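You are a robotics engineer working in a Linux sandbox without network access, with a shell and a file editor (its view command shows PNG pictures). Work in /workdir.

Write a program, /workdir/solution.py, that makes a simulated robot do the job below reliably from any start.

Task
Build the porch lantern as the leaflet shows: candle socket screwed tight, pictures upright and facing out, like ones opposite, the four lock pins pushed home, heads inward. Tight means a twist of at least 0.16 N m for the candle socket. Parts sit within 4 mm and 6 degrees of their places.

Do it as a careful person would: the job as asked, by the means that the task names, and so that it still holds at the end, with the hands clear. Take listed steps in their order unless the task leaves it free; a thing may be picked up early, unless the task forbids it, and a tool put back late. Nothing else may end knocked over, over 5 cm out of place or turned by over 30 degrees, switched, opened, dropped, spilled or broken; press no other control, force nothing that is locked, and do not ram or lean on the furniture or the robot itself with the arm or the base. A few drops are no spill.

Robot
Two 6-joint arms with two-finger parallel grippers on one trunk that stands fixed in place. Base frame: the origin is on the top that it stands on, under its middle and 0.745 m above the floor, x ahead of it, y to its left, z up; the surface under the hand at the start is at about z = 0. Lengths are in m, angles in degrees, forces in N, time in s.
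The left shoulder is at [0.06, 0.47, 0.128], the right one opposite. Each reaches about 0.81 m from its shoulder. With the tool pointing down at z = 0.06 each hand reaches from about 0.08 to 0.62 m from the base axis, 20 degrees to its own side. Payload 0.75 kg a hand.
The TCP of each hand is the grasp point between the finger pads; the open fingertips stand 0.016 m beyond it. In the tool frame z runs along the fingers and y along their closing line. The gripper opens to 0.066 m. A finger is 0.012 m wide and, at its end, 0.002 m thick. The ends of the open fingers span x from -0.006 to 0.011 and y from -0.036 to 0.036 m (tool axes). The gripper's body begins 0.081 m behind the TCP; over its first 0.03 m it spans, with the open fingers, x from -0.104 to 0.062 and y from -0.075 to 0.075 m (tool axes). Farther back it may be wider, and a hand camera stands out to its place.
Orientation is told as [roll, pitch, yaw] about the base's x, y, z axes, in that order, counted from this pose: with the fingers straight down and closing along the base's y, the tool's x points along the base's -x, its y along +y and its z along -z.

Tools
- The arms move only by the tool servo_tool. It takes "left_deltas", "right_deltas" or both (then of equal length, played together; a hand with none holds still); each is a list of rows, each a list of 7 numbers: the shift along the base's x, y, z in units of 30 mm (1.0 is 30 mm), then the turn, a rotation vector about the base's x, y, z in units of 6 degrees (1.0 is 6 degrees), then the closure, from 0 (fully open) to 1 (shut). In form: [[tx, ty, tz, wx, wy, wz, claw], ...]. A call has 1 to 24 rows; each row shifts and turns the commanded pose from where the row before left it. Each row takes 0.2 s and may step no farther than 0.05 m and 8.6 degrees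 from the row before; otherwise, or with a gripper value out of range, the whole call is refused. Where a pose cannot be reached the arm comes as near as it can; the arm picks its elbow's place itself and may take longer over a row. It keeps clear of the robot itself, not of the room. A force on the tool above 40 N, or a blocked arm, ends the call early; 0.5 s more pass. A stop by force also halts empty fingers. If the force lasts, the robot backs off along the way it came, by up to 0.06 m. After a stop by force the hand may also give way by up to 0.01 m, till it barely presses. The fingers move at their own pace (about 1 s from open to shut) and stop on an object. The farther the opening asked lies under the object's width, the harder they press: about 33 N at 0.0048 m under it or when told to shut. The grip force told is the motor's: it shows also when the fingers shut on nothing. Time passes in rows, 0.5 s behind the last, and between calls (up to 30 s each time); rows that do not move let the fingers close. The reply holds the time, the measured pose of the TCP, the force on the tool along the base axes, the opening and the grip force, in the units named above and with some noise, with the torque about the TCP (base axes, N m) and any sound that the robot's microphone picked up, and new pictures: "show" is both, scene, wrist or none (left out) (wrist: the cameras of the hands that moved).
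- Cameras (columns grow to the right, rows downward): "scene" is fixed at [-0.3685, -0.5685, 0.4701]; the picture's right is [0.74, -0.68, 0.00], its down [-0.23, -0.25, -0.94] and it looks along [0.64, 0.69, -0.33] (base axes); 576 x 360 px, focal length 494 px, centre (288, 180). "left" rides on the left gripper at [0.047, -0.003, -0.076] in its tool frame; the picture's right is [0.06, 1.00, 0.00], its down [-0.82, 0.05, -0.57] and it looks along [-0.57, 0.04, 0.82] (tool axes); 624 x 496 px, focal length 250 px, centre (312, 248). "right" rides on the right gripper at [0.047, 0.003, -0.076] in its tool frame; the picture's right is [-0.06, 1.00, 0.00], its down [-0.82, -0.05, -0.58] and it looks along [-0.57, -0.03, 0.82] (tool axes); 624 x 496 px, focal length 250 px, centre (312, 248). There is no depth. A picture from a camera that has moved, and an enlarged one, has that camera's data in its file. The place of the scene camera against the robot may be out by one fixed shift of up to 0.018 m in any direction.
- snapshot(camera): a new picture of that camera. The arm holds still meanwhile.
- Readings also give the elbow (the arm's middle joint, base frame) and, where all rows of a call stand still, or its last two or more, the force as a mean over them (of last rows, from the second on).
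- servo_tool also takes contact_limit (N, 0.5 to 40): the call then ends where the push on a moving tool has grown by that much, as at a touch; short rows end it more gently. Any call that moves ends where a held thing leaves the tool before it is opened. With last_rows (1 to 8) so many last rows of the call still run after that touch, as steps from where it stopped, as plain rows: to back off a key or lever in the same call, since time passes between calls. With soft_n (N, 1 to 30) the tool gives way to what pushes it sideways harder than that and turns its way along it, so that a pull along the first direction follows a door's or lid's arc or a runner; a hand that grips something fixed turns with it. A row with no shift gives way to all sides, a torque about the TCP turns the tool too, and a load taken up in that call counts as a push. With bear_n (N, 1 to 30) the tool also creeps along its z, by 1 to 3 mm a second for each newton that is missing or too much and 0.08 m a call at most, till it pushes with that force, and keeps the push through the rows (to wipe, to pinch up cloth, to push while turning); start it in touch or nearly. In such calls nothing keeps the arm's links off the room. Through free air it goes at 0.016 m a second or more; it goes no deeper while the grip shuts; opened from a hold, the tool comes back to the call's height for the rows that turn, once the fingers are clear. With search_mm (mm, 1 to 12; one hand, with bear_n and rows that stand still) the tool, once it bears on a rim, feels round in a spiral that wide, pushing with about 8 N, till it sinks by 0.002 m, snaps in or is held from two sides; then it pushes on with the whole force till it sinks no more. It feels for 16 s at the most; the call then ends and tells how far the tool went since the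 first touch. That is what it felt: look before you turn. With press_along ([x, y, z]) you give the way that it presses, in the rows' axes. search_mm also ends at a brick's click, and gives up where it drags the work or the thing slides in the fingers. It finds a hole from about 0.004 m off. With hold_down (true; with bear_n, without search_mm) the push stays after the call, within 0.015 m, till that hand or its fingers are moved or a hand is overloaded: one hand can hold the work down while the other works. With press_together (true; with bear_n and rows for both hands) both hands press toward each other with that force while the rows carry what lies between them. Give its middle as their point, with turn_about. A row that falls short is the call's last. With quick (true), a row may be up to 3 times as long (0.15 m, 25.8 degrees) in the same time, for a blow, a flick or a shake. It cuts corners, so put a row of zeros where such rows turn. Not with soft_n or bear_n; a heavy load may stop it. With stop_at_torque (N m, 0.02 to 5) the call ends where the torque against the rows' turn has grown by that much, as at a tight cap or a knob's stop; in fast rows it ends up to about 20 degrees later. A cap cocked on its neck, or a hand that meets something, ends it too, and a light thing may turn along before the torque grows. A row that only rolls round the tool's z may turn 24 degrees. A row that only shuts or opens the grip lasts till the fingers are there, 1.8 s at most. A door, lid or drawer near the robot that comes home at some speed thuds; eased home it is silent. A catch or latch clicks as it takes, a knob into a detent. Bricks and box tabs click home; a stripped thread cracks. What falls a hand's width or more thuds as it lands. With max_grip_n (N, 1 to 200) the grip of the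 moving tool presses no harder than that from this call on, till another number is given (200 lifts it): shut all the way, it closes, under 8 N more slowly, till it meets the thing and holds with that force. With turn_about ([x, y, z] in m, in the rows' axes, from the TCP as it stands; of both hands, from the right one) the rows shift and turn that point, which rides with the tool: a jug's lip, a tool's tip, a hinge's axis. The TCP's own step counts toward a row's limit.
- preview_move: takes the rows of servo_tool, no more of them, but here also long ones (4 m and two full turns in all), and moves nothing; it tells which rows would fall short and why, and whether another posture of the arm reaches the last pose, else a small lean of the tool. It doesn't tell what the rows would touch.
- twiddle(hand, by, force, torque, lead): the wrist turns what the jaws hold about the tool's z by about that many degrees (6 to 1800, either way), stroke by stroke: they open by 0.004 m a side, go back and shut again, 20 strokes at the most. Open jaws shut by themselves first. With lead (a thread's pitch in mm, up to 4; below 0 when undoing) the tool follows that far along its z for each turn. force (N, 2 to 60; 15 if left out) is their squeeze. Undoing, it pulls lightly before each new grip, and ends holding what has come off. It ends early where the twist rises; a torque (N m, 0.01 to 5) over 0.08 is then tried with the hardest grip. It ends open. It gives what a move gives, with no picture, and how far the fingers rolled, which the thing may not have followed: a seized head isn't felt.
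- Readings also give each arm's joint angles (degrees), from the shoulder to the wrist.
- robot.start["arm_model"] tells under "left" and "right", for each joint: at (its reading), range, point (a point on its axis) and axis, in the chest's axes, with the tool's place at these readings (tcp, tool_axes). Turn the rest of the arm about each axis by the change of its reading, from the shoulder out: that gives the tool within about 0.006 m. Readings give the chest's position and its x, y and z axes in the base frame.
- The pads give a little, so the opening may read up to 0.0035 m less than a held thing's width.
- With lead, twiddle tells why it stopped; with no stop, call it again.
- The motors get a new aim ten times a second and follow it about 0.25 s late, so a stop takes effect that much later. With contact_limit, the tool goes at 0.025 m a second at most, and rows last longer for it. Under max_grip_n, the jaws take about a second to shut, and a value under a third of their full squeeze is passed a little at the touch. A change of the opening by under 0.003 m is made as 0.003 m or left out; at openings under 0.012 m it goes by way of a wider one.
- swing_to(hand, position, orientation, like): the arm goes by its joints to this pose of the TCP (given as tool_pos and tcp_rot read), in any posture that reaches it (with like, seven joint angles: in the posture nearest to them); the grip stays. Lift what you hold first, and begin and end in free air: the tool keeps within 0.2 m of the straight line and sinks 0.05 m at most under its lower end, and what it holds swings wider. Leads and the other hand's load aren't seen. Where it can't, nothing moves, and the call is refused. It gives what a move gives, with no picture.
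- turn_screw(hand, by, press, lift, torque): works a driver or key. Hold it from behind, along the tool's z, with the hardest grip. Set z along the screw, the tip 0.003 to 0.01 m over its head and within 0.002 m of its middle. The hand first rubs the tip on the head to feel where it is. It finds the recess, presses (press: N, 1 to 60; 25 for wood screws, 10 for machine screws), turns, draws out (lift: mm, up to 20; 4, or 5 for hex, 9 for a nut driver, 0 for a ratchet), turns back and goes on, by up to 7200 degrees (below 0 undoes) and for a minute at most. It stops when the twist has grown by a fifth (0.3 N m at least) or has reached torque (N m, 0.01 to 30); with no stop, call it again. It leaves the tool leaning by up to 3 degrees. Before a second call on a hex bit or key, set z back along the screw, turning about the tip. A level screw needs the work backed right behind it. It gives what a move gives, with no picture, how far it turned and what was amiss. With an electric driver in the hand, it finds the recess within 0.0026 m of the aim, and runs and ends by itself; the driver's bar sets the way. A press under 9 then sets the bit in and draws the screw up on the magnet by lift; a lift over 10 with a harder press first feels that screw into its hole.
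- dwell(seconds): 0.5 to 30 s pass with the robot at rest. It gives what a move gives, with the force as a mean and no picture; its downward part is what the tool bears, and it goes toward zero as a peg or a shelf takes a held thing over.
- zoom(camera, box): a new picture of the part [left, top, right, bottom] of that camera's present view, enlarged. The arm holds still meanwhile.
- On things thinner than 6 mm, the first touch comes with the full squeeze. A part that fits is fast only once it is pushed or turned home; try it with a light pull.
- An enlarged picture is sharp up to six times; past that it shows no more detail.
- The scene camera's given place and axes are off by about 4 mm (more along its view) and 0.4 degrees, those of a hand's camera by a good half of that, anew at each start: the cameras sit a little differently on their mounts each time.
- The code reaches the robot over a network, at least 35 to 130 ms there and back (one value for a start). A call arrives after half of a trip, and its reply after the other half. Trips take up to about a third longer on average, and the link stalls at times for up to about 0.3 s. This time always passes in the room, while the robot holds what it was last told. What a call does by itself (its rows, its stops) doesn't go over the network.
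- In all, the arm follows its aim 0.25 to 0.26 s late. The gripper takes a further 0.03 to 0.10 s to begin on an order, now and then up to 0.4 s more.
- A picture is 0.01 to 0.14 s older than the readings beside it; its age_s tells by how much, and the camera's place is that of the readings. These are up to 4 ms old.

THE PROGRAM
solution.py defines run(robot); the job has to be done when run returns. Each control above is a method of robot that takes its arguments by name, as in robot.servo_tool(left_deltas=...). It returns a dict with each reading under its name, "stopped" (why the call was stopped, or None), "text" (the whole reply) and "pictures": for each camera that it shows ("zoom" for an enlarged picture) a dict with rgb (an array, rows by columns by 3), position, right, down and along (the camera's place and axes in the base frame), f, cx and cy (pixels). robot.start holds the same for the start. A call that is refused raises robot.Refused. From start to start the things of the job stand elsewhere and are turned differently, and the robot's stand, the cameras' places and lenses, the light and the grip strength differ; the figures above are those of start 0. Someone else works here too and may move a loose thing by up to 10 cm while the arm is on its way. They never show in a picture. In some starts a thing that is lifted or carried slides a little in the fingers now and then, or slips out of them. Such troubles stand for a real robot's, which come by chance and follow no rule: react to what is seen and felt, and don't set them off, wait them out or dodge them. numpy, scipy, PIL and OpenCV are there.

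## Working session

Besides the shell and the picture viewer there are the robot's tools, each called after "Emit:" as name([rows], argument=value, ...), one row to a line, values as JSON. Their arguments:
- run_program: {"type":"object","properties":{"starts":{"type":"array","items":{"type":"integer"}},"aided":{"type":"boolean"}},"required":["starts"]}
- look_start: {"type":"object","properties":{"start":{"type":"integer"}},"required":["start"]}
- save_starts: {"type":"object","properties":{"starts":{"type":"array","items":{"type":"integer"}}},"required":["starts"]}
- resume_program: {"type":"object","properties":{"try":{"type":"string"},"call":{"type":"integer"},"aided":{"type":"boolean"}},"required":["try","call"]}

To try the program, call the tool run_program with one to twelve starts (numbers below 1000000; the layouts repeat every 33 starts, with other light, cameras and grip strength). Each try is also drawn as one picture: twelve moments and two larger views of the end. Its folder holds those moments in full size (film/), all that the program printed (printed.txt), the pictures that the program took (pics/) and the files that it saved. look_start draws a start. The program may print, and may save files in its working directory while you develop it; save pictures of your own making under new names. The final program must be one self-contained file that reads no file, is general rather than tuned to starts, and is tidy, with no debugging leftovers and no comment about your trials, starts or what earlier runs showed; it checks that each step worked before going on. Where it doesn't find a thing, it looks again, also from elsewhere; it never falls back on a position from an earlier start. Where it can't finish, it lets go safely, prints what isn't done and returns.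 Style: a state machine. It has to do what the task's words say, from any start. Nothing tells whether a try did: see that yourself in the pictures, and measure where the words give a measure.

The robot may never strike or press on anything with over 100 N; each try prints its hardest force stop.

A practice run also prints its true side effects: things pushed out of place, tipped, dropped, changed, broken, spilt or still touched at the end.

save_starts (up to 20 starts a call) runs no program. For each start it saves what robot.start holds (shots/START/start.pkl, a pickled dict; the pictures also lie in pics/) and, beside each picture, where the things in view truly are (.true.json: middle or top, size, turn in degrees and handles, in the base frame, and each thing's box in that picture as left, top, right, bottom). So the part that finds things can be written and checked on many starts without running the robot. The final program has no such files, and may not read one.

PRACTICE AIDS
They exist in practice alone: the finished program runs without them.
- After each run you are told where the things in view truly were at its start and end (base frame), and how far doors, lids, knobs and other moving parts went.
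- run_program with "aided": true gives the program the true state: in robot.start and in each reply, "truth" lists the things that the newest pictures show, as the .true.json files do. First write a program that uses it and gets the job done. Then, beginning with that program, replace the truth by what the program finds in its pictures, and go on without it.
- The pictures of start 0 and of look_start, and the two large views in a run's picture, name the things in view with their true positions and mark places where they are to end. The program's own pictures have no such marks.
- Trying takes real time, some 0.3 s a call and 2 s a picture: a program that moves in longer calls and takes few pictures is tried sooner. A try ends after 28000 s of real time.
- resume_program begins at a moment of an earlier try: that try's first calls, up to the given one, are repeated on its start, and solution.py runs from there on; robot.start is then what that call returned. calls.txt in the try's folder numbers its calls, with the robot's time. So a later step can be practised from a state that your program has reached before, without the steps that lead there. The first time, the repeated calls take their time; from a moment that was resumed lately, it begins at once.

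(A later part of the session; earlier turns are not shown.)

```bash
cd /workdir && (OMP_NUM_THREADS=1 python dev/plan.py "range(0,33,2)" > dev/o1.txt 2>&1 &  OMP_NUM_THREADS=1 python dev/plan.py "range(1,33,2)" > dev/o2.txt 2>&1; wait); sort -n dev/o1.txt dev/o2.txt
```

```text
0 r0:1.1 l0:0.8 | l0:0.8 l0:0.9 l8:1.0 l16:1.2 | r-32:1.9 r48s48:3.6 r32:2.1 r30>>l-48s24:4.5 | l0:1.1 | r0:2.0 l24:2.0 l8:2.2 - 32s
1 Tl16 l0:0.8 l0:0.9 | l0:0.8 l0:0.8 l0:0.9 l8:1.0 | r-40s16:3.0 r45>>l-24:3.3 l40s32:3.3 r60>>l-16:3.1 | l0:1.1 | l0:1.8 l0:1.8 l16:1.9 Tl48 l0:1.8 30s
2 NONE r16:1.2 | l0:0.9 l24:1.1 l16:1.2 Tl0 r24:1.3 | r30>>l-48s24:4.6 r30>>l64s40:5.3 r-40s16:2.8 NONE | l-24:1.5 | l0:2.1 r16:2.2 l-24:2.2 NONE 23s
3 l0:1.1 l0:1.1 | l0:0.9 l0:0.9 l24:1.5 l24:2.0 | l48s40:4.3 NONE r48s48:3.7 NONE | l16:1.2 | l0:1.9 l24:2.2 l-32:2.4 - 15s
4 l0:1.1 r8:1.0 | l0:0.8 l0:0.9 l0:0.9 l16:1.1 | r32:2.4 r-24>>l48s48:5.3 r30>>l-48s24:4.6 r0>>l56s48:5.4 | l0:1.2 | l8:1.8 l0:1.9 l0:2.1 l-32:2.3 32s
5 l0:0.9 l0:1.0 | l0:0.8 l8:0.9 l16:1.1 Tl0 r0:0.9 | r24:1.7 r48s24:3.9 r32:1.8 r0>>l56s48:5.4 | l16:1.2 | l0:1.9 l32:2.5 Tl-24 r0:2.1 - 31s
6 NONE l0:0.9 | l0:0.6 l0:0.7 l0:0.8 l0:0.9 | l32:2.0 r75>>l8:3.8 l32:2.0 r60>>l0:3.2 | l0:1.1 | l0:1.7 l0:1.8 l0:2.0 l8:2.1 28s
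7 Tr0 l0:1.0 r32:1.1 | l0:0.8 l0:0.9 l8:0.9 l32:1.8 | l40s16:2.7 r-48s48:4.8 l48s24:3.5 r45>>l32:3.4 | l8:1.2 | l24:2.0 l0:2.1 l24:2.2 l-32:2.3 27s
8 l0:0.9 l16:1.1 | l0:0.7 l0:0.8 l0:0.9 l8:1.0 | r40s16:3.0 r-24>>l48s48:5.2 r45>>l-40s16:4.2 r30>>l48s40:4.8 | l0:1.1 | l0:1.9 l0:2.0 l0:2.1 - 31s
9 l0:0.8 l0:0.8 | l0:0.7 l0:0.8 l0:0.9 l8:0.9 | l32:2.2 r90>>l32s8:5.3 l48s24:3.4 r75>>l8:3.4 | l0:1.0 | l0:1.8 l24:2.1 l32:2.2 NONE 25s
10 Tr0 l0:1.0 l0:1.0 | l0:0.6 l0:0.7 l0:0.8 l8:0.9 | r40s32:3.4 r30>>l56s32:5.0 r30>>l-48s24:4.4 r30>>l48s40:4.6 | l0:1.0 | l16:1.8 l0:1.8 l0:2.0 Tl16 l8:1.9 32s
11 l0:0.9 l0:1.0 | l0:0.8 l0:0.8 l0:1.0 l24:1.1 | r30>>l48s40:4.9 r30>>l72s48:5.5 r48s40:3.3 r30>>l48s40:4.7 | l0:1.1 | l0:1.8 l0:1.8 Tl8 l8:1.9 - 29s
12 Tr0 l0:1.1 l0:1.1 | l0:0.8 l8:0.9 l24:1.1 NONE | r45>>l32:3.6 r0>>l56s48:5.6 r0>>l56s48:5.5 NONE | l16:1.3 | l16:1.9 l8:1.9 l32:2.4 r40:2.5 20s
13 r0:1.1 r0:0.9 | l0:0.7 l0:0.8 l8:0.9 l8:0.9 | r-24:1.4 r48s24:3.0 r-24:1.4 r-56s24:3.5 | l24:1.3 | l0:1.8 l0:2.1 l16:2.3 Tl32 r0:1.9 35s
14 Tr8 l0:0.9 l0:1.0 | l0:0.8 l0:0.9 l0:0.9 l24:1.1 | l32:2.2 r0>>l56s48:5.5 r45>>l56s32:4.8 r-16>>l-48s48:5.3 | l-16:1.3 | l0:1.9 l0:1.9 l24:2.3 l16:2.6 30s
15 Tl24 l0:0.8 r0:1.1 | l0:0.7 l0:0.8 l8:0.9 l16:1.0 | r32:1.9 r30>>l-48s24:4.5 r32:2.0 r0>>l56s48:5.4 | l0:1.2 | l0:1.9 l24:1.9 l16:2.5 Tl32 r0:2.0 33s
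16 r0:1.0 r0:0.9 | l0:0.9 l8:1.0 l16:2.3 Tl40 r0:0.8 | r30>>l-48s24:4.5 r0>>l56s48:5.5 r32:1.9 NONE | l24:1.2 | l0:1.9 l24:2.2 r24:2.3 - 26s
17 r0:0.9 r16:1.0 | l0:0.8 l0:0.9 l0:1.0 l8:1.1 | r32:2.0 r0>>l64s48:5.5 r-40s8:2.7 r0>>l56s48:5.4 | l0:1.0 | l0:1.8 l8:1.9 l0:2.0 r24:2.3 35s
18 l0:0.9 l0:0.9 | l0:0.9 l0:1.0 l24:1.2 l16:2.1 | l40s16:3.2 r90>>l32:4.7 l48s24:3.4 NONE | l16:1.2 | l0:1.8 l8:2.0 l24:2.1 r40:2.6 16s
19 Tr0 l0:0.9 l0:0.7 | l0:0.7 l0:0.7 l0:0.9 l0:0.9 | l16:1.1 NONE l16:1.1 r75>>l8:3.3 | l0:1.1 | l0:1.8 l24:1.9 l-24:2.2 Tl40 l0:1.8 22s
20 l0:1.0 r0:1.1 | l0:0.8 l0:0.9 l8:1.0 l24:1.7 | r32:1.8 r0>>l64s48:5.4 r40s16:2.6 r0>>l56s48:5.3 | l0:1.1 | l16:2.0 r0:2.0 Tl24 l0:1.8 Tl40 l24:2.1 33s
21 l0:1.0 r16:1.7 | l0:0.7 l0:0.8 l24:1.0 l24:1.0 | l40s16:3.2 r-16>>l48s48:6.2 r48s40:3.4 NONE | l16:2.4 | l0:1.9 l8:2.1 r24:2.2 - 18s
22 l0:1.1 l0:0.8 | l0:0.7 l0:0.8 l0:0.8 l16:1.0 | l40s16:3.2 r0>>l64s48:5.7 r40s16:2.7 r0>>l56s48:5.4 | l0:1.0 | l0:1.9 l32:2.5 NONE - 30s
23 l0:0.8 l40:1.4 | l0:0.7 l0:0.8 l0:0.9 l0:1.0 | l8:1.1 r0>>l56s48:5.4 l40s16:2.8 r0>>l56s48:5.4 | l0:1.1 | l0:1.8 l0:1.8 l0:1.9 NONE 27s
24 Tr0 l0:1.1 l0:1.0 | l0:0.7 l0:0.8 l0:0.8 l24:1.0 | r40s16:3.1 r30>>l48s40:4.8 r45>>l32:4.0 r-56s24:4.1 | l0:1.1 | l16:1.8 l0:1.9 l16:2.1 NONE 33s
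25 Tr0 l0:0.9 l0:0.9 | l0:0.5 l0:0.6 l0:0.7 l0:0.8 | l32:1.9 r-40s16:3.2 l32:2.0 r60>>l0:3.4 | l0:1.0 | l24:1.8 l0:1.9 l0:2.0 l24:2.9 32s
26 Tr0 l0:1.0 l0:0.8 | l0:0.7 l0:0.8 l0:0.9 l16:1.0 | l32s16:3.0 NONE l40s16:3.2 r0>>l56s48:5.3 | l0:1.1 | l0:1.9 l0:2.0 l-24:2.2 l-24:2.2 29s
27 l0:0.8 l0:1.0 | l0:0.7 l0:0.8 l0:0.8 l0:0.9 | l32:2.3 r75>>l8:3.2 l40s16:2.6 r75>>l16:3.8 | l0:1.1 | l24:1.8 l-32:2.2 l40:3.2 - 27s
28 Tr16 l0:1.0 l8:1.1 | l0:0.8 l0:0.9 l0:1.0 l8:1.1 | r40s16:2.6 r48s48:4.0 r56s32:3.7 r45>>l32:3.3 | l0:1.0 | l-32:2.2 l32:2.3 l32:2.5 - 29s
29 Tr0 l0:1.1 l8:1.1 | l0:0.9 l0:0.9 l24:1.2 l32:1.8 | r30>>l-48s24:4.6 NONE r48s40:3.5 NONE | l16:1.3 | l0:1.9 l16:2.1 Tl16 l24:2.0 Tl-40 r32:2.3 18s
30 l0:1.0 r0:0.7 | l0:0.7 l0:0.8 l16:0.9 l32:1.7 | r16:0.9 r24:1.9 r16:0.9 r-16>>l-48s40:5.3 | l16:1.2 | l16:1.9 l0:2.0 r-8:2.3 Tl24 l32:2.2 31s
31 l0:1.1 r16:0.9 | l0:0.8 l0:0.8 l24:1.0 l24:2.3 | r-40s16:2.8 r0>>l56s48:5.4 r-32:2.9 r-56s24:3.5 | l16:1.1 | l0:1.9 l8:2.0 r8:2.2 NONE 23s
32 l0:0.9 l24:1.3 | l0:0.8 l0:0.8 l24:1.1 l24:2.1 | l32s16:3.1 NONE r64s48:4.3 NONE | l8:1.2 | l8:1.9 l0:2.1 l32:2.1 Tl24 r40:2.6 17s
```

```bash
cd /workdir; wc -l src/*.py dev/*.py dev/*.sh; cat src/a_base.py src/b_shapes.py
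```

```text
   162 src/a_base.py
   214 src/b_shapes.py
   191 src/c_vision.py
   181 src/d_world.py
   175 src/e_arm.py
   151 src/f_find.py
   129 src/g_plan.py
   175 src/h_eyes.py
   311 src/i_grips.py
    73 src/z_job.py
    20 dev/b1.py
    28 dev/c1.py
    30 dev/col.py
    84 dev/dbg.py
    44 dev/dims.py
    18 dev/e1.py
    34 dev/e2.py
    11 dev/e3.py
    22 dev/e4.py
    65 dev/e5.py
    17 dev/e6.py
    37 dev/ex2.py
    72 dev/exlib.py
    10 dev/extra.py
    23 dev/fake.py
    57 dev/fit0.py
     8 dev/fr.py
    52 dev/geo.py
    37 dev/kin.py
    42 dev/lag.py
    25 dev/layouts.py
     4 dev/load.py
    15 dev/mont.py
    36 dev/plan.py
    33 dev/reach.py
     8 dev/rect.py
    13 dev/t.py
     6 dev/truth.py
    19 dev/vis0.py
     5 dev/build.sh
  2637 total
"""Builds the porch lantern with two arms.

The program keeps one estimate of both arms' calibration and of the pose of every part, and
improves it by fitting edge models of the parts to each picture. A state machine works through
the leaflet; every state checks its result by sight and touch before the next one begins.
"""
import itertools

import cv2
import numpy as np
from scipy.sparse.csgraph import dijkstra
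from scipy.spatial import ConvexHull
from scipy.spatial.transform import Rotation

MM = 0.001
DEG = np.pi / 180
UP = np.array([0.0, 0.0, 1.0])
TOOL_DOWN = np.diag([-1.0, 1.0, -1.0])
RANDOM = np.random.default_rng(0)
norm = np.linalg.norm


class StepFailed(Exception):
    """A step did not give the result that it was meant to give."""


# ---------------------------------------------------------------- poses

def rot_x(angle):
    c, s = np.cos(angle), np.sin(angle)
    return np.array([[1, 0, 0], [0, c, -s], [0, s, c]])


def rot_y(angle):
    c, s = np.cos(angle), np.sin(angle)
    return np.array([[c, 0, s], [0, 1, 0], [-s, 0, c]])


def rot_z(angle):
    c, s = np.cos(angle), np.sin(angle)
    return np.array([[c, -s, 0], [s, c, 0], [0, 0, 1]])


def turn(vector):
    """Rotation matrix of a rotation vector."""
    return cv2.Rodrigues(np.array(vector, float))[0]


def turn_vector(matrix):
    """Rotation vector of a rotation or a pose."""
    return Rotation.from_matrix(matrix[:3, :3]).as_rotvec()


def pose(position=(0, 0, 0), rotation=None):
    result = np.eye(4)
    result[:3, 3] = position
    if rotation is not None:
        result[:3, :3] = rotation
    return result


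def inverse(frame):
    return pose(-frame[:3, :3].T @ frame[:3, 3], frame[:3, :3].T)


def apply(frame, points):
    return np.asarray(points) @ frame[:3, :3].T + frame[:3, 3]


def raised(frame, height):
    return pose(UP * height) @ frame


def small_pose(step):
    """Pose of a six-vector: a shift and a rotation vector."""
    return pose(step[:3], turn(step[3:]))


def difference(start, end):
    """Six-vector that leads from one pose to another, in the axes of the first."""
    between = inverse(start) @ end
    return np.r_[between[:3, 3], turn_vector(between)]


def blend(start, end, share):
    return start @ small_pose(difference(start, end) * share)


def adjoint(frame):
    """Takes a small motion in a frame's own axes to the axes of its parent."""
    (x, y, z), rotation = frame[:3, 3], frame[:3, :3]
    result = np.zeros((6, 6))
    result[:3, :3] = result[3:, 3:] = rotation
    result[:3, 3:] = np.array([[0, -z, y], [z, 0, -x], [-y, x, 0]]) @ rotation
    return result


def spread(shift, angle):
    """Covariance of a pose from its standard deviations in mm and degrees."""
    return np.diag(np.r_[np.ones(3) * shift * MM, np.ones(3) * angle * DEG] ** 2)


def yaw_of(frame):
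    return np.arctan2(frame[1, 0], frame[0, 0])


def tilt_of(frame):
    return np.arccos(np.clip(frame[2, 2], -1, 1))


def tool_rotation(heading, lean, spin=0.0):
    """Tool that points down, leaned towards a heading and spun about its own axis."""
    return rot_z(heading) @ rot_y(-lean) @ TOOL_DOWN @ rot_z(spin)


# ---------------------------------------------------------------- arm kinematics

UPPER_ARM = np.array([0.06, 0.0, 0.3])
FOREARM = 0.3
HAND = 0.1997
JOINT_LOW = np.array([-150, -100, 14, -170, 9, -170]) * DEG
JOINT_HIGH = np.array([150, 69, 152, 170, 125.5, 170]) * DEG


def links(joints):
    """Poses of the upper arm, the forearm and the tool, seen from the shoulder."""
    upper = rot_z(joints[0]) @ rot_y(joints[1])
    fore = upper @ rot_y(joints[2])
    hand = fore @ rot_z(joints[3]) @ rot_y(joints[4]) @ rot_z(joints[5])
    elbow = upper @ UPPER_ARM
    tool = elbow + fore[:, 2] * FOREARM + hand[:, 2] * HAND
    return pose(rotation=upper), pose(elbow, fore), pose(tool, hand)


def forward(joints):
    return links(joints)[2]


def joint_twists(joints):
    """The tool's motion about the shoulder for a unit turn of each joint."""
    upper, fore, tool = links(joints)
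    wrist = tool[:3, 3] - HAND * tool[:3, 2]
    points = np.array([upper[:3, 3], upper[:3, 3], fore[:3, 3], wrist, wrist, wrist])
    axes = np.array([UP, upper[:3, 1], upper[:3, 1], fore[:3, 2],
                     fore[:3, :3] @ rot_z(joints[3])[:, 1], tool[:3, 2]])
    return np.vstack([np.cross(points, axes).T, axes.T])


def solve_joints(tool):
    """Joint angles for a tool pose seen from the shoulder; beyond reach the arm is stretched."""
    wrist = tool[:3, 3] - HAND * tool[:3, 2]
    upper, crank = norm(UPPER_ARM), np.arctan2(UPPER_ARM[0], UPPER_ARM[2])
    cosine = (wrist @ wrist - upper ** 2 - FOREARM ** 2) / (2 * upper * FOREARM)
    bend = np.arccos(min(max(cosine, -1), 1))
    slope = np.arctan2(np.hypot(wrist[0], wrist[1]), wrist[2])
    slope -= np.arctan2(FOREARM * np.sin(bend), upper + FOREARM * np.cos(bend))
    waist = np.arctan2(wrist[1], wrist[0])
    rest = (rot_z(waist) @ rot_y(slope + bend)).T @ tool[:3, :3]
    return np.array([waist, slope - crank, bend + crank, np.arctan2(rest[1, 2], rest[0, 2]),
                     np.arccos(min(max(rest[2, 2], -1), 1)), np.arctan2(rest[2, 1], -rest[2, 0])])


# ---------------------------------------------------------------- shapes (lengths in mm)

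def rectangle(half_x, half_y, z, x=0.0, y=0.0):
    return np.array([(x + a * half_x, y + b * half_y, z)
                     for a, b in ((-1, -1), (1, -1), (1, 1), (-1, 1))], float)


def circle(radius, z, corners=32):
    angles = np.arange(corners) * 2 * np.pi / corners
    return np.c_[radius * np.cos(angles), radius * np.sin(angles), np.full(corners, z)]


def box(half_x, half_y, low, high, x=0.0, y=0.0):
    return np.r_[rectangle(half_x, half_y, low, x, y), rectangle(half_x, half_y, high, x, y)]


def drum(radius, low, high):
    return np.r_[circle(radius, low, 12), circle(radius, high, 12)]


def outline(corners):
    return list(zip(corners, np.roll(corners, -1, axis=0)))


def uprights(corners):
    return list(zip(*np.split(corners, 2)))


def wires(corners):
    low, high = np.split(corners, 2)
    return outline(low) + outline(high) + uprights(corners)


def along(edges, spacing):
    """Points spread over line segments, with the index of the segment of each."""
    counts = np.maximum(np.round(spacing), 1).astype(int)
    index = np.repeat(np.arange(len(edges)), counts)
    share = (np.arange(len(index)) - (np.cumsum(counts) - counts)[index] + 0.5) / counts[index]
    return edges[index, 0] + (edges[index, 1] - edges[index, 0]) * share[:, None], index


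class Shape:
    """Convex solids for collisions and sight lines, and the edges that show in a picture.

    A solid is given by its corners, a tube by its radius and the heights of its ends.
    """

    def __init__(self, solids, edges=(), tubes=(), symmetry=1, grain=6):
        self.symmetry = symmetry
        self.edges = np.array(edges, float).reshape(-1, 2, 3) * MM
        self.tubes = np.array(tubes, float).reshape(-1, 3) * MM
        self.corners = np.vstack(solids) * MM
        self.centre = (self.corners.min(0) + self.corners.max(0)) / 2
        self.half = self.corners.max(0) - self.centre
        self.radius = norm(self.corners - self.centre, axis=1).max()
        hulls = [ConvexHull(np.array(solid) * MM) for solid in solids]
        planes = [np.unique(hull.equations.round(7), axis=0) for hull in hulls]
        most = max(len(faces) for faces in planes)
        self.planes = np.array([np.resize(faces, (most, 4)) for faces in planes])
        sides = np.vstack([hull.points[hull.simplices[:, pair]]
                           for hull in hulls for pair in ([0, 1], [1, 2], [0, 2])])
        points, _ = along(sides, norm(sides[:, 1] - sides[:, 0], axis=1) / (grain * MM / 2))
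        faces = [np.array([(a, b, 1 - a - b) for a in shares for b in shares if a + b < 1]) @ triangle
                 for hull in hulls for triangle in hull.points[hull.simplices]
                 for shares in [np.arange(0.1, 1, min(0.02 / np.ptp(triangle, axis=0).max(), 1))]]
        points = np.vstack([self.corners, points, *faces])
        _, first = np.unique(np.round(points / (grain * MM)), axis=0, return_index=True)
        self.skin = points[np.union1d(first, np.arange(len(self.corners)))]

    def distance(self, points):
        """Lower bound of each point's distance from the shape; negative inside."""
        return (self.planes[..., :3] @ points.T + self.planes[..., 3:]).max(1).min(0)

    def blocks(self, points, eye, margin):
        """Which of the points the shape, grown by a margin, hides from an eye."""
        start = self.planes[..., :3] @ points.T + self.planes[..., 3:] - margin
        slope = self.planes[..., :3] @ (eye - points).T
        crossing = -start / np.where(np.abs(slope) < 1e-12, 1e-12, slope)
        enter = np.where(slope < 0, crossing, 0).max(1).clip(0)
        leave = np.where(slope >= 0, crossing, 1).min(1).clip(None, 1)
        return (leave > enter).any(0)

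    def contours(self, eye):
        """The edges, with the outlines of the tubes as an eye sees them."""
        lines = [self.edges]
        for radius, low, high in self.tubes:
            half = np.arccos(min(radius / max(np.hypot(eye[0], eye[1]), 1e-6), 1))
            for angle in np.arctan2(eye[1], eye[0]) + np.array([-half, half]):
                x, y = radius * np.cos(angle), radius * np.sin(angle)
                lines.append([[(x, y, low), (x, y, high)]])
        return np.concatenate(lines)


PITCH = 60
BASE_TOP = 34
STUD_TOP = 42
POST_FOOT = 22
POST_BODY = 140
POST_TOP = 171
FRAME_THICKNESS = 12
PANEL_HALF_WIDTH = 53
PANEL_HEIGHT = 139
SOCKET_HEIGHT = 30
SOCKET_FLOOR = 15
CORNERS = ((-PITCH, -PITCH), (PITCH, -PITCH), (PITCH, PITCH), (-PITCH, PITCH))


def base_shape(half=80, low=10.5, mortise=6.9, stud=4):
    plate = box(half, half, low, BASE_TOP)
    edges = wires(plate) + outline(circle(stud - 1, STUD_TOP, 12))
    for x, y in CORNERS:
        edges += outline(rectangle(mortise, mortise, BASE_TOP, x, y))
    return Shape([plate, box(half - 6, half - 6, 0, low), drum(stud, BASE_TOP, STUD_TOP)], edges,
                 [(stud, BASE_TOP, STUD_TOP - 1)], 4)


def post_shape(half=10.85, body=POST_BODY, top=POST_TOP, foot=POST_FOOT, tenon=6, groove=3.3,
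               bevel=1.5, hole=3, hole_low=12, hole_high=19):
    """Origin at the lower shoulder; grooves on the +x and +y faces, pin hole along x."""
    shaft = box(half, half, 0, body)
    head, heel = box(tenon, tenon, body, top - 2), box(tenon, tenon, 2 - foot, 0)
    edges = wires(shaft) + uprights(head) + uprights(heel)
    edges += outline(rectangle(tenon - bevel, tenon - bevel, top))
    edges += outline(rectangle(tenon - bevel, tenon - bevel, -foot))
    for side in (-1, 1):
        edges += [((half, side * groove, 0), (half, side * groove, body)),
                  ((side * groove, half, 0), (side * groove, half, body))]
        window = rectangle((hole_high - hole_low) / 2, hole, side * tenon,
                           body + (hole_low + hole_high) / 2)
        edges += outline(window[:, ::-1])
    tips = [np.r_[block, rectangle(tenon - bevel, tenon - bevel, z)]
            for block, z in ((head, top), (heel, -foot))]
    return Shape([shaft] + tips, edges, grain=5)


def panel_shape(half=PANEL_HALF_WIDTH, thick=2.5, height=PANEL_HEIGHT, stile=8.9, rail=9.7):
    """Origin in the middle of the lower edge; the picture faces -y."""
    slab = box(half, thick, 0, height)
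    window = rectangle(half - stile, height / 2 - rail, -thick, y=height / 2)
    return Shape([slab], wires(slab) + outline(window[:, [0, 2, 1]]))


def frame_shape(half=76, thick=FRAME_THICKNESS, hole=6.6, window=46, bar=12, bow=22, top=44):
    """Origin in the middle of the underside; the handle runs along x."""
    edges = wires(box(half, half, 0, thick))
    for x, y in CORNERS:
        edges += outline(rectangle(hole, hole, thick, x, y))
    for side in (-1, 1):
        edges += outline(rectangle(window, (window - bar) / 2, thick, y=side * (window + bar) / 2))
    handle = [box(bow + 3, 3, top - 6, top)] + [box(3, 3, thick, top, x) for x in (-bow, bow)]
    rim, middle = (half - window) / 2, (half + window) / 2
    bars = [box(half, bar, 0, thick)] + [box(half, rim, 0, thick, y=y) for y in (-middle, middle)]
    bars += [box(rim, half, 0, thick, x) for x in (-middle, middle)]
    return Shape(bars + handle, edges, symmetry=2)


def socket_shape(radius=21, lip=19, bore=17.75, sunk=28.8, neck=12.2, low=13):
    edges = outline(circle(radius, SOCKET_HEIGHT)) + outline(circle(lip, SOCKET_HEIGHT))
    edges += outline(circle(bore, sunk)) + outline(circle(radius, low)) + outline(circle(neck, 0, 24))
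    return Shape([drum(radius, low, sunk), drum(neck, 0, low)], edges,
                 [(radius, low, SOCKET_HEIGHT), (neck, 0, low)], 0)


def candle_shape(radius=17, low=1.5, high=51.5, rim=15.9, top=53):
    edges = outline(circle(radius, low)) + outline(circle(rim, top))
    body = np.r_[drum(radius, low, high), circle(rim, top, 12), circle(rim, 0, 12)]
    return Shape([body, drum(3.5, top, 73)], edges, [(radius, low, high)], 0)


def pin_shape(back=13.8, half=5.9, height=15.9, shank=2.7, high=6, taper=22, tip=1.6, tip_low=1,
              tip_high=4.2):
    """Origin on the ground under the front of the head; the tip points along +x."""
    head = box(back / 2, half, 0, height, -back / 2)
    stem = box(taper / 2, shank, 0, high, taper / 2)
    point = np.array([(26, -tip, tip_low), (26, tip, tip_low), (26, -tip, tip_high), (26, tip, tip_high)])
    edges = wires(head) + [stem[pair] for pair in ([0, 1], [3, 2], [4, 5], [7, 6])]
    edges += list(zip(stem[[1, 2, 5, 6]], point)) + outline(point[[0, 1, 3, 2]])
    return Shape([head, np.r_[stem, point]], edges, grain=4)


def block_shape(half_x, half_y, height, symmetry):
    block = box(half_x, half_y, 0, height)
    return Shape([block], wires(block), symmetry=symmetry, grain=8)


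def on_leaflet(across, up):
    """Points of the leaflet, which leans back from the middle of its lower edge."""
    return np.array([(v * np.sin(30.5 * DEG), u, v * np.cos(30.5 * DEG)) for v in up for u in across])


def leaflet_shape(half=212, height=306):
    sheet = on_leaflet((-half, half), (0, height))
    return Shape([np.r_[sheet, sheet + (4, 0, 0)]], outline(sheet[[0, 1, 3, 2]]), grain=20)


BASE, POST, PANEL, FRAME = base_shape(), post_shape(), panel_shape(), frame_shape()
SOCKET, CANDLE, PIN, LEAFLET = socket_shape(), candle_shape(), pin_shape(), leaflet_shape()
POST_HOLDER, PANEL_HOLDER = block_shape(56, 56, 31, 4), block_shape(62, 82, 26, 2)

FINGER = Shape([np.r_[rectangle(6, 1, 16, 2.5, 1), rectangle(29, 12, -45, 2.5, 15),
                      rectangle(29, 12.5, -58, 2.5, 16), rectangle(22, 12, -78, 2.5, 16)]], grain=5)
PALM = Shape([box(30, 76, -108, -77), box(30, 24, -140, -84, -87), box(22, 14, -96, -70, 44),
              box(50, 30, -135, -85, -15), drum(55, -178, -130), drum(42, -235, -178)], grain=12)
FOREARM_LINK = Shape([box(28, 32, -30, 300)], grain=20)
UPPER_LINK = Shape([np.r_[box(30, 40, -30, 300), box(30, 40, 270, 330, 60)]], grain=25)
PEDESTAL = Shape([drum(75, -128, -45), drum(55, -45, 30)], grain=15)
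TRUNK = Shape([drum(50, 0, 40), drum(30, 0, 700)], grain=20)


def finger_poses(opening):
    """The two fingers in the tool's frame; one is the mirror image of the other."""
    return [pose((0, side * opening / 2, 0), np.diag([1.0, side, 1.0])) for side in (1, -1)]
```

```bash
cd /workdir; cat src/c_vision.py src/d_world.py
```

```text
# ---------------------------------------------------------------- pictures

BINS = 8
OPPONENT = np.array([[1 / 3, 1 / 3, 1 / 3], [1.2, -1.2, 0], [0.5, 0.5, -1]], np.float32)


class Lens:
    """The pinhole model of a picture."""

    def __init__(self, data):
        self.focal = data['f']
        self.centre = np.array([data['cx'], data['cy']]) - 0.5
        self.size = np.array(np.shape(data['rgb'])[1::-1])

    def project(self, points):
        """Pixels of points in the camera's frame; points behind it land far outside."""
        depth = points[..., 2:]
        pixels = points[..., :2] / np.maximum(depth, 0.005) * self.focal + self.centre
        return np.where(depth > 0.005, pixels, -1e4)

    def contains(self, pixels, border=3):
        return ((pixels > border) & (pixels < self.size - 1 - border)).all(-1)


class Picture(Lens):
    """One camera picture with the edge measurements that are made in it."""

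    def __init__(self, data, camera=None):
        super().__init__(data)
        self.camera, self.rgb, self.maps = camera, np.asarray(data['rgb'])[..., :3], {}
        self.channels = cv2.GaussianBlur(self.rgb.astype(np.float32), (0, 0), 0.7) @ OPPONENT.T

    def edge_map(self, level):
        """Edge strength by direction, pooled over blocks of `level` pixels."""
        if 0 not in self.maps:
            dx, dy = (cv2.Sobel(self.channels, -1, *order) / 4 for order in ((1, 0), (0, 1)))
            xx, yy, xy = (dx * dx).sum(2), (dy * dy).sum(2), (dx * dy).sum(2)
            light = cv2.blur(self.channels[..., 0], (5, 5)) + 25
            strength = np.clip((np.sqrt(xx + yy) / light - 0.03) / 0.15, 0, 1)
            angle = np.arctan2(2 * xy, xx - yy) / 2
            self.maps[0] = [strength * np.cos(angle - np.float32(k * np.pi / BINS)) ** 12
                            for k in range(BINS)]
        if level not in self.maps:
            layers = []
            for layer in self.maps[0]:
                layer = cv2.dilate(layer, np.ones((level | 1, level | 1)))
                layer = cv2.resize(layer, None, fx=1 / level, fy=1 / level,
                                   interpolation=cv2.INTER_AREA)
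                layer = cv2.GaussianBlur(layer, (0, 0), 1.2) - 0.7 * cv2.blur(layer, (11, 11))
                layers.append(np.pad(layer, 1))
            self.maps[level] = np.array(layers)
        return self.maps[level]

    def edge_score(self, pixels, normals, level):
        """How well an edge of the given direction shows at each pixel."""
        layers = self.edge_map(level)
        bins = np.round(np.arctan2(normals[..., 1], normals[..., 0]) / np.pi * BINS).astype(int)
        cells = np.clip((pixels + 0.5) / level + 1, 0, np.array(layers.shape[:0:-1]) - 1).astype(int)
        return layers[bins % BINS, cells[..., 1], cells[..., 0]]

    def edges_near(self, pixels, normals, reach):
        """Offsets and strengths of the edges met along each normal."""
        steps = np.arange(-np.ceil(reach) - 2, np.ceil(reach) + 2.1, 0.5)
        tangents = normals[:, ::-1] * [1, -1]
        rows = []
        for side in (-2, -1, 0, 1, 2):
            grid = (pixels + side * tangents)[:, None] + normals[:, None] * steps[:, None]
            rows.append(cv2.remap(self.channels, grid.astype(np.float32), None, cv2.INTER_CUBIC,
                                  borderMode=cv2.BORDER_REPLICATE))
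        profile = np.mean(rows, 0)
        slope = norm(profile[:, 4:] - profile[:, :-4], axis=2)
        slant = norm((rows[3] + rows[4] - rows[0] - rows[1])[:, 3:-3] / 3, axis=2)
        light = (profile[:, 5:-1, 0] + profile[:, 1:-5, 0]) / 2 + 25
        before, middle, after = slope[:, :-2], slope[:, 1:-1], slope[:, 2:]
        peak = (middle > before) & (middle >= after)
        offsets = steps[3:-3] + 0.25 * (before - after) / np.minimum(before - 2 * middle + after, -1e-6)
        strength = np.clip(((middle - slant) / light - 0.02) / 0.06, 0, 1)
        return np.where(peak, offsets, 0), strength * peak


class EdgeSamples:
    """Points on the visible edges of a shape, and how they move in the picture with its pose."""

    def __init__(self, picture, shape, relative, hidden):
        eye = inverse(relative)[:3, 3]
        lines = shape.contours(eye)
        length = norm(lines[:, 1] - lines[:, 0], axis=1)
        depth = np.maximum(apply(relative, lines)[..., 2].mean(1), 0.04)
        ends = picture.project(apply(relative, lines))
        span = np.minimum(norm(ends[:, 1] - ends[:, 0], axis=1), length / depth * picture.focal)
        points, index = along(lines, span / 6)
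        keep = picture.contains(picture.project(apply(relative, points)))
        keep[keep] = ~(shape.blocks(points[keep], eye, -0.2 * MM) | hidden(points[keep]))
        self.points, index = points[keep], index[keep]
        self.spacing = (length / np.maximum(np.round(span / 6), 1))[index]
        seen = apply(relative, self.points)
        self.pixels = picture.project(seen)
        self.scale = picture.focal / seen[:, 2]
        rays = np.zeros((len(seen), 2, 3))
        rays[:, 0, 0] = rays[:, 1, 1] = 1
        rays[:, :, 2] = -seen[:, :2] / seen[:, 2:]
        shifts = rays @ relative[:3, :3] * self.scale[:, None, None]
        self.motion = np.concatenate([shifts, np.cross(self.points[:, None], shifts)], axis=2)
        tangents = (shifts @ (lines[index, 1] - lines[index, 0])[..., None])[..., 0]
        self.normals = tangents[:, ::-1] * [1, -1] / (norm(tangents, axis=1, keepdims=True) + 1e-12)
        self.across = (self.normals[:, None] @ self.motion)[:, 0]

    def __len__(self):
        return len(self.points)

    def doubt(self, covariance):
        """Typical standard deviation of the edges' places, in pixels."""
        return np.sqrt(np.percentile(((self.across @ covariance) * self.across).sum(1), 80))


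class Fit:
    """A shape's pose in a camera's frame, found from the edges near a first guess."""

    def __init__(self, picture, shape, expected, covariance, hidden, guess):
        self.relative, self.support, self.count, self.merit = guess, 0.0, 0, -np.inf
        stiffness = np.linalg.inv(covariance + spread(0.05, 0.02))
        for widths in ((3, 2.2, 1.6, 1.2, 1), (1.4, 1, 1)):
            samples = EdgeSamples(picture, shape, self.relative, lambda p: hidden(p, self.relative))
            if len(samples) < 10:
                return
            tolerance = np.hypot(0.6, 0.2 * MM * samples.scale)
            variance = 0.4 ** 2 + (0.2 * MM * samples.scale) ** 2 * np.maximum(1, 10 * MM / samples.spacing)
            offsets, strength = picture.edges_near(samples.pixels, samples.normals,
                                                   min(2.5 * widths[0] * tolerance.max(), 14))
            pull, step = stiffness @ difference(self.relative, expected), np.zeros(6)
            for width in widths:
                miss = (offsets - (samples.across @ step)[:, None]) / (width * tolerance[:, None])
                match = strength * np.exp(-miss ** 2 / 2)
                total = match.sum(1) + 1e-9
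                weighted = samples.across.T * (total / (total + 0.3) / variance)
                self.information = weighted @ samples.across
                self.gradient = weighted @ ((match * offsets).sum(1) / total)
                step = np.linalg.solve(self.information + stiffness, self.gradient + pull)
            self.gradient = self.gradient - self.information @ step
            self.relative = self.relative @ small_pose(step)
        self.samples, self.matches = samples, match.max(1)
        self.support, self.count = self.matches.mean(), len(samples)
        offset = difference(expected, self.relative)
        self.surprise = np.sqrt(offset @ stiffness @ offset)
        self.merit = self.support - 0.008 * self.surprise ** 2
        self.good = self.support > 0.45 + 2 / self.count and self.surprise < 6


def first_guesses(picture, samples, covariance, count=3):
    """Pose offsets within a covariance at which the edges match best, coarse to fine."""
    doubt = samples.doubt(covariance)
    if doubt < 1.5:
        return []
    some = np.linspace(0, len(samples) - 1, min(len(samples), 140)).astype(int)
    pixels, normals = samples.pixels[some], samples.normals[some]
    motion, across = samples.motion[some], samples.across[some]
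    root = np.linalg.cholesky(covariance + spread(0.01, 0.01))
    gains, axes = np.linalg.eigh((across @ root).T @ (across @ root) / len(some))
    draws = RANDOM.normal(size=(2500, 6)) * 1.3
    levels = [level for level in (8, 4, 2) if doubt > 2.5 * level or level == 2] + [2, 1]
    for level in levels:
        moved = pixels + (motion @ (root @ draws.T)).transpose(2, 0, 1)
        score = picture.edge_score(moved, normals, level).mean(1) - 0.002 * (draws ** 2).sum(1)
        order = np.argsort(-score)[:400]
        places, leaders = draws[order] @ (across @ root).T, []
        free = np.ones(len(order), bool)
        while free.any() and len(leaders) < 12:
            first = free.argmax()
            leaders.append(draws[order[first]])
            free &= np.sqrt(((places - places[first]) ** 2).mean(1)) > 1.5 * level
        jitter = np.minimum(0.6, 0.8 * level / np.sqrt(np.maximum(gains, 1e-9)))
        draws = np.repeat(leaders, 100, axis=0)
        draws += RANDOM.normal(size=draws.shape) * jitter @ axes.T * RANDOM.random((len(draws), 1))
    return [root @ leader for leader in leaders[:count]]


def fit_shape(picture, shape, expected, covariance, hidden, pinned=None):
    """The best fit of a shape near its expected pose, or None where too little of it shows."""
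    samples = EdgeSamples(picture, shape, expected, lambda points: hidden(points, expected))
    if len(samples) < 10:
        return None
    if pinned:
        hold = samples.across.T @ samples.across / len(samples) * 4 / pinned ** 2
        covariance = np.linalg.inv(np.linalg.inv(covariance + spread(0.05, 0.02)) + hold)
    guesses = [np.zeros(6)] + first_guesses(picture, samples, covariance)
    fits = [Fit(picture, shape, expected, covariance, hidden, expected @ small_pose(guess))
            for guess in guesses]
    best = max(fits, key=lambda fit: fit.merit)
    return best if best.count else None


# ---------------------------------------------------------------- the estimate of the world

WORK_AREA = np.array([[-0.06, -0.42], [0.68, 0.74]])


class Node:
    """A frame whose pose on its parent is part of the estimate."""

    def __init__(self, world, parent, local, covariance):
        self.world, self.parent, self.local = world, parent, local
        self.block = world.enrol(self)
        self.forget(covariance)

    def pose(self):
        return self.local if self.parent is None else self.parent.pose() @ self.local

    def own_motion(self):
        return adjoint(self.pose())

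    def jacobian(self):
        """The frame's motion in the base frame for a change of each estimated number."""
        result = np.zeros((6, len(self.world.covariance))) if self.parent is None \
            else self.parent.jacobian()
        result[:, self.block] += self.own_motion()
        return result

    def correct(self, step):
        self.local = self.local @ small_pose(step)

    def forget(self, covariance):
        """Drops what is known about the pose and starts anew from a covariance."""
        self.world.covariance[self.block] = self.world.covariance[:, self.block] = 0
        self.loosen(covariance)

    def loosen(self, covariance):
        self.world.covariance[self.block, self.block] += covariance

    def fade(self, keep, covariance):
        """Lets a passing error decay towards zero and a new one take its place."""
        self.local = blend(np.eye(4), self.local, keep)
        self.world.covariance[self.block] *= keep
        self.world.covariance[:, self.block] *= keep
        self.loosen((1 - keep ** 2) * covariance)


class Linkage(Node):
    """An arm's joints; the estimated numbers are the offsets of their readings."""

    def __init__(self, world, shoulder, covariance):
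        super().__init__(world, shoulder, None, covariance)
        self.readings, self.offsets = np.zeros(6), np.zeros(6)

    def pose(self):
        return self.parent.pose() @ forward(self.readings + self.offsets)

    def own_motion(self):
        return adjoint(self.parent.pose()) @ joint_twists(self.readings + self.offsets)

    def correct(self, step):
        self.offsets = self.offsets + step


class Camera(Node):
    """A camera on a hand or in the room."""

    def __init__(self, world, name, parent, local, covariance, data):
        super().__init__(world, parent, local, covariance)
        self.name, self.lens, self.table_colours = name, Lens(data), []


class Body(Node):
    """A thing on the table, in a holder, in a hand or in the lantern."""

    def __init__(self, world, name, shape):
        super().__init__(world, None, np.eye(4), np.zeros((6, 6)))
        self.name, self.shape = name, shape
        self.known, self.seat, self.sunk = False, None, 0.0

    def put(self, parent, where, covariance):
        """Sets the body at a pose in the base frame, from now on riding on a parent."""
        self.parent, self.known = parent, True
        self.local = where if parent is None else inverse(parent.pose()) @ where
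        self.forget(covariance)

    def middle(self):
        return apply(self.pose(), self.shape.centre)


class World:
    """Kalman filter over the calibration of arms and cameras and the poses of all bodies."""

    def __init__(self):
        self.nodes, self.bodies, self.arms = [], [], []
        self.covariance = np.zeros((0, 0))
        self.floor, self.area = 0.0, WORK_AREA.copy()

    def enrol(self, node):
        self.nodes.append(node)
        self.covariance = np.pad(self.covariance, (0, 6))
        return slice(len(self.covariance) - 6, len(self.covariance))

    def add(self, name, shape):
        self.bodies.append(Body(self, name, shape))
        return self.bodies[-1]

    def sensitivity(self, observer, body):
        """How a body moves against another frame, in its own axes, with each estimated number."""
        return adjoint(inverse(body.pose())) @ (body.jacobian() - observer.jacobian())

    def doubt(self, observer, body):
        rows = self.sensitivity(observer, body)
        return rows @ self.covariance @ rows.T

    def solids(self, skip=()):
        """Pose, shape and owner of everything that takes up room."""
        found = [(body.pose(), body.shape, body) for body in self.bodies if body.known]
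        found += [(where, shape, arm) for arm in self.arms for where, shape in arm.solids()]
        found.append((np.eye(4), TRUNK, None))
        return [solid for solid in found if solid[2] not in skip]

    def screen(self, camera, where, skip=()):
        """A test of which points, given in a camera's frame, are hidden from it at a pose."""
        own = [arm for arm in self.arms if arm.camera is camera]
        view = inverse(where)
        solids = [(view @ frame, shape, 0.5 * MM if isinstance(owner, Body) else 3 * MM)
                  for frame, shape, owner in self.solids([*skip, *own])]
        solids += [(inverse(camera.local) @ frame, FINGER, 2.5 * MM)
                   for arm in own for frame in finger_poses(arm.opening)]
        centres = np.array([apply(frame, shape.centre) for frame, shape, _ in solids])
        radii = np.array([shape.radius + margin for _, shape, margin in solids])

        def hidden(points):
            result = np.zeros(len(points), bool)
            share = np.clip(centres @ points.T / (points ** 2).sum(1), 0, 1)
            near = norm(centres[:, None] - share[..., None] * points, axis=2) < radii[:, None]
            for index in np.flatnonzero(near.any(1)):
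                frame, shape, margin = solids[index]
                back, some = inverse(frame), near[index] & ~result
                result[some] = shape.blocks(apply(back, points[some]), back[:3, 3], margin)
            return result
        return hidden

    def fit(self, picture, body, pinned=None):
        """Fits a body near its expected place; `pinned` says to how many pixels that is right."""
        camera = picture.camera.pose()
        screen = self.screen(picture.camera, camera, [body])
        expected, covariance = inverse(camera) @ body.pose(), self.doubt(picture.camera, body)
        return fit_shape(picture, body.shape, expected, covariance,
                         lambda points, relative: screen(apply(relative, points)), pinned)

    def absorb(self, camera, body, fit):
        """Corrects the whole estimate with one fit."""
        damping = np.linalg.inv(np.eye(6) + fit.information @ spread(0.12, 0.08))
        information, gradient = damping @ fit.information, damping @ fit.gradient
        total = np.zeros(len(self.covariance))
        for _ in range(4):
            rows = self.sensitivity(camera, body)
            miss = difference(inverse(camera.pose()) @ body.pose(), fit.relative)
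            shared = self.covariance @ rows.T
            gain = shared @ np.linalg.inv(np.eye(6) + information @ rows @ shared)
            step = gain @ (information @ (miss + rows @ total) + gradient) - total
            total += step
            for node in self.nodes:
                node.correct(step[node.block])
            if np.abs(step).max() < 2e-3:
                break
        self.covariance -= gain @ information @ shared.T
        self.covariance = (self.covariance + self.covariance.T) / 2

    def measure(self, picture, bodies):
        """Fits bodies in a picture, one after another; gives the fit of each that shows."""
        fits = {}
        for body in bodies:
            fit = self.fit(picture, body) if body.known else None
            if fit:
                fits[body] = fit
                if fit.good:
                    self.absorb(picture.camera, body, fit)
        return fits
```

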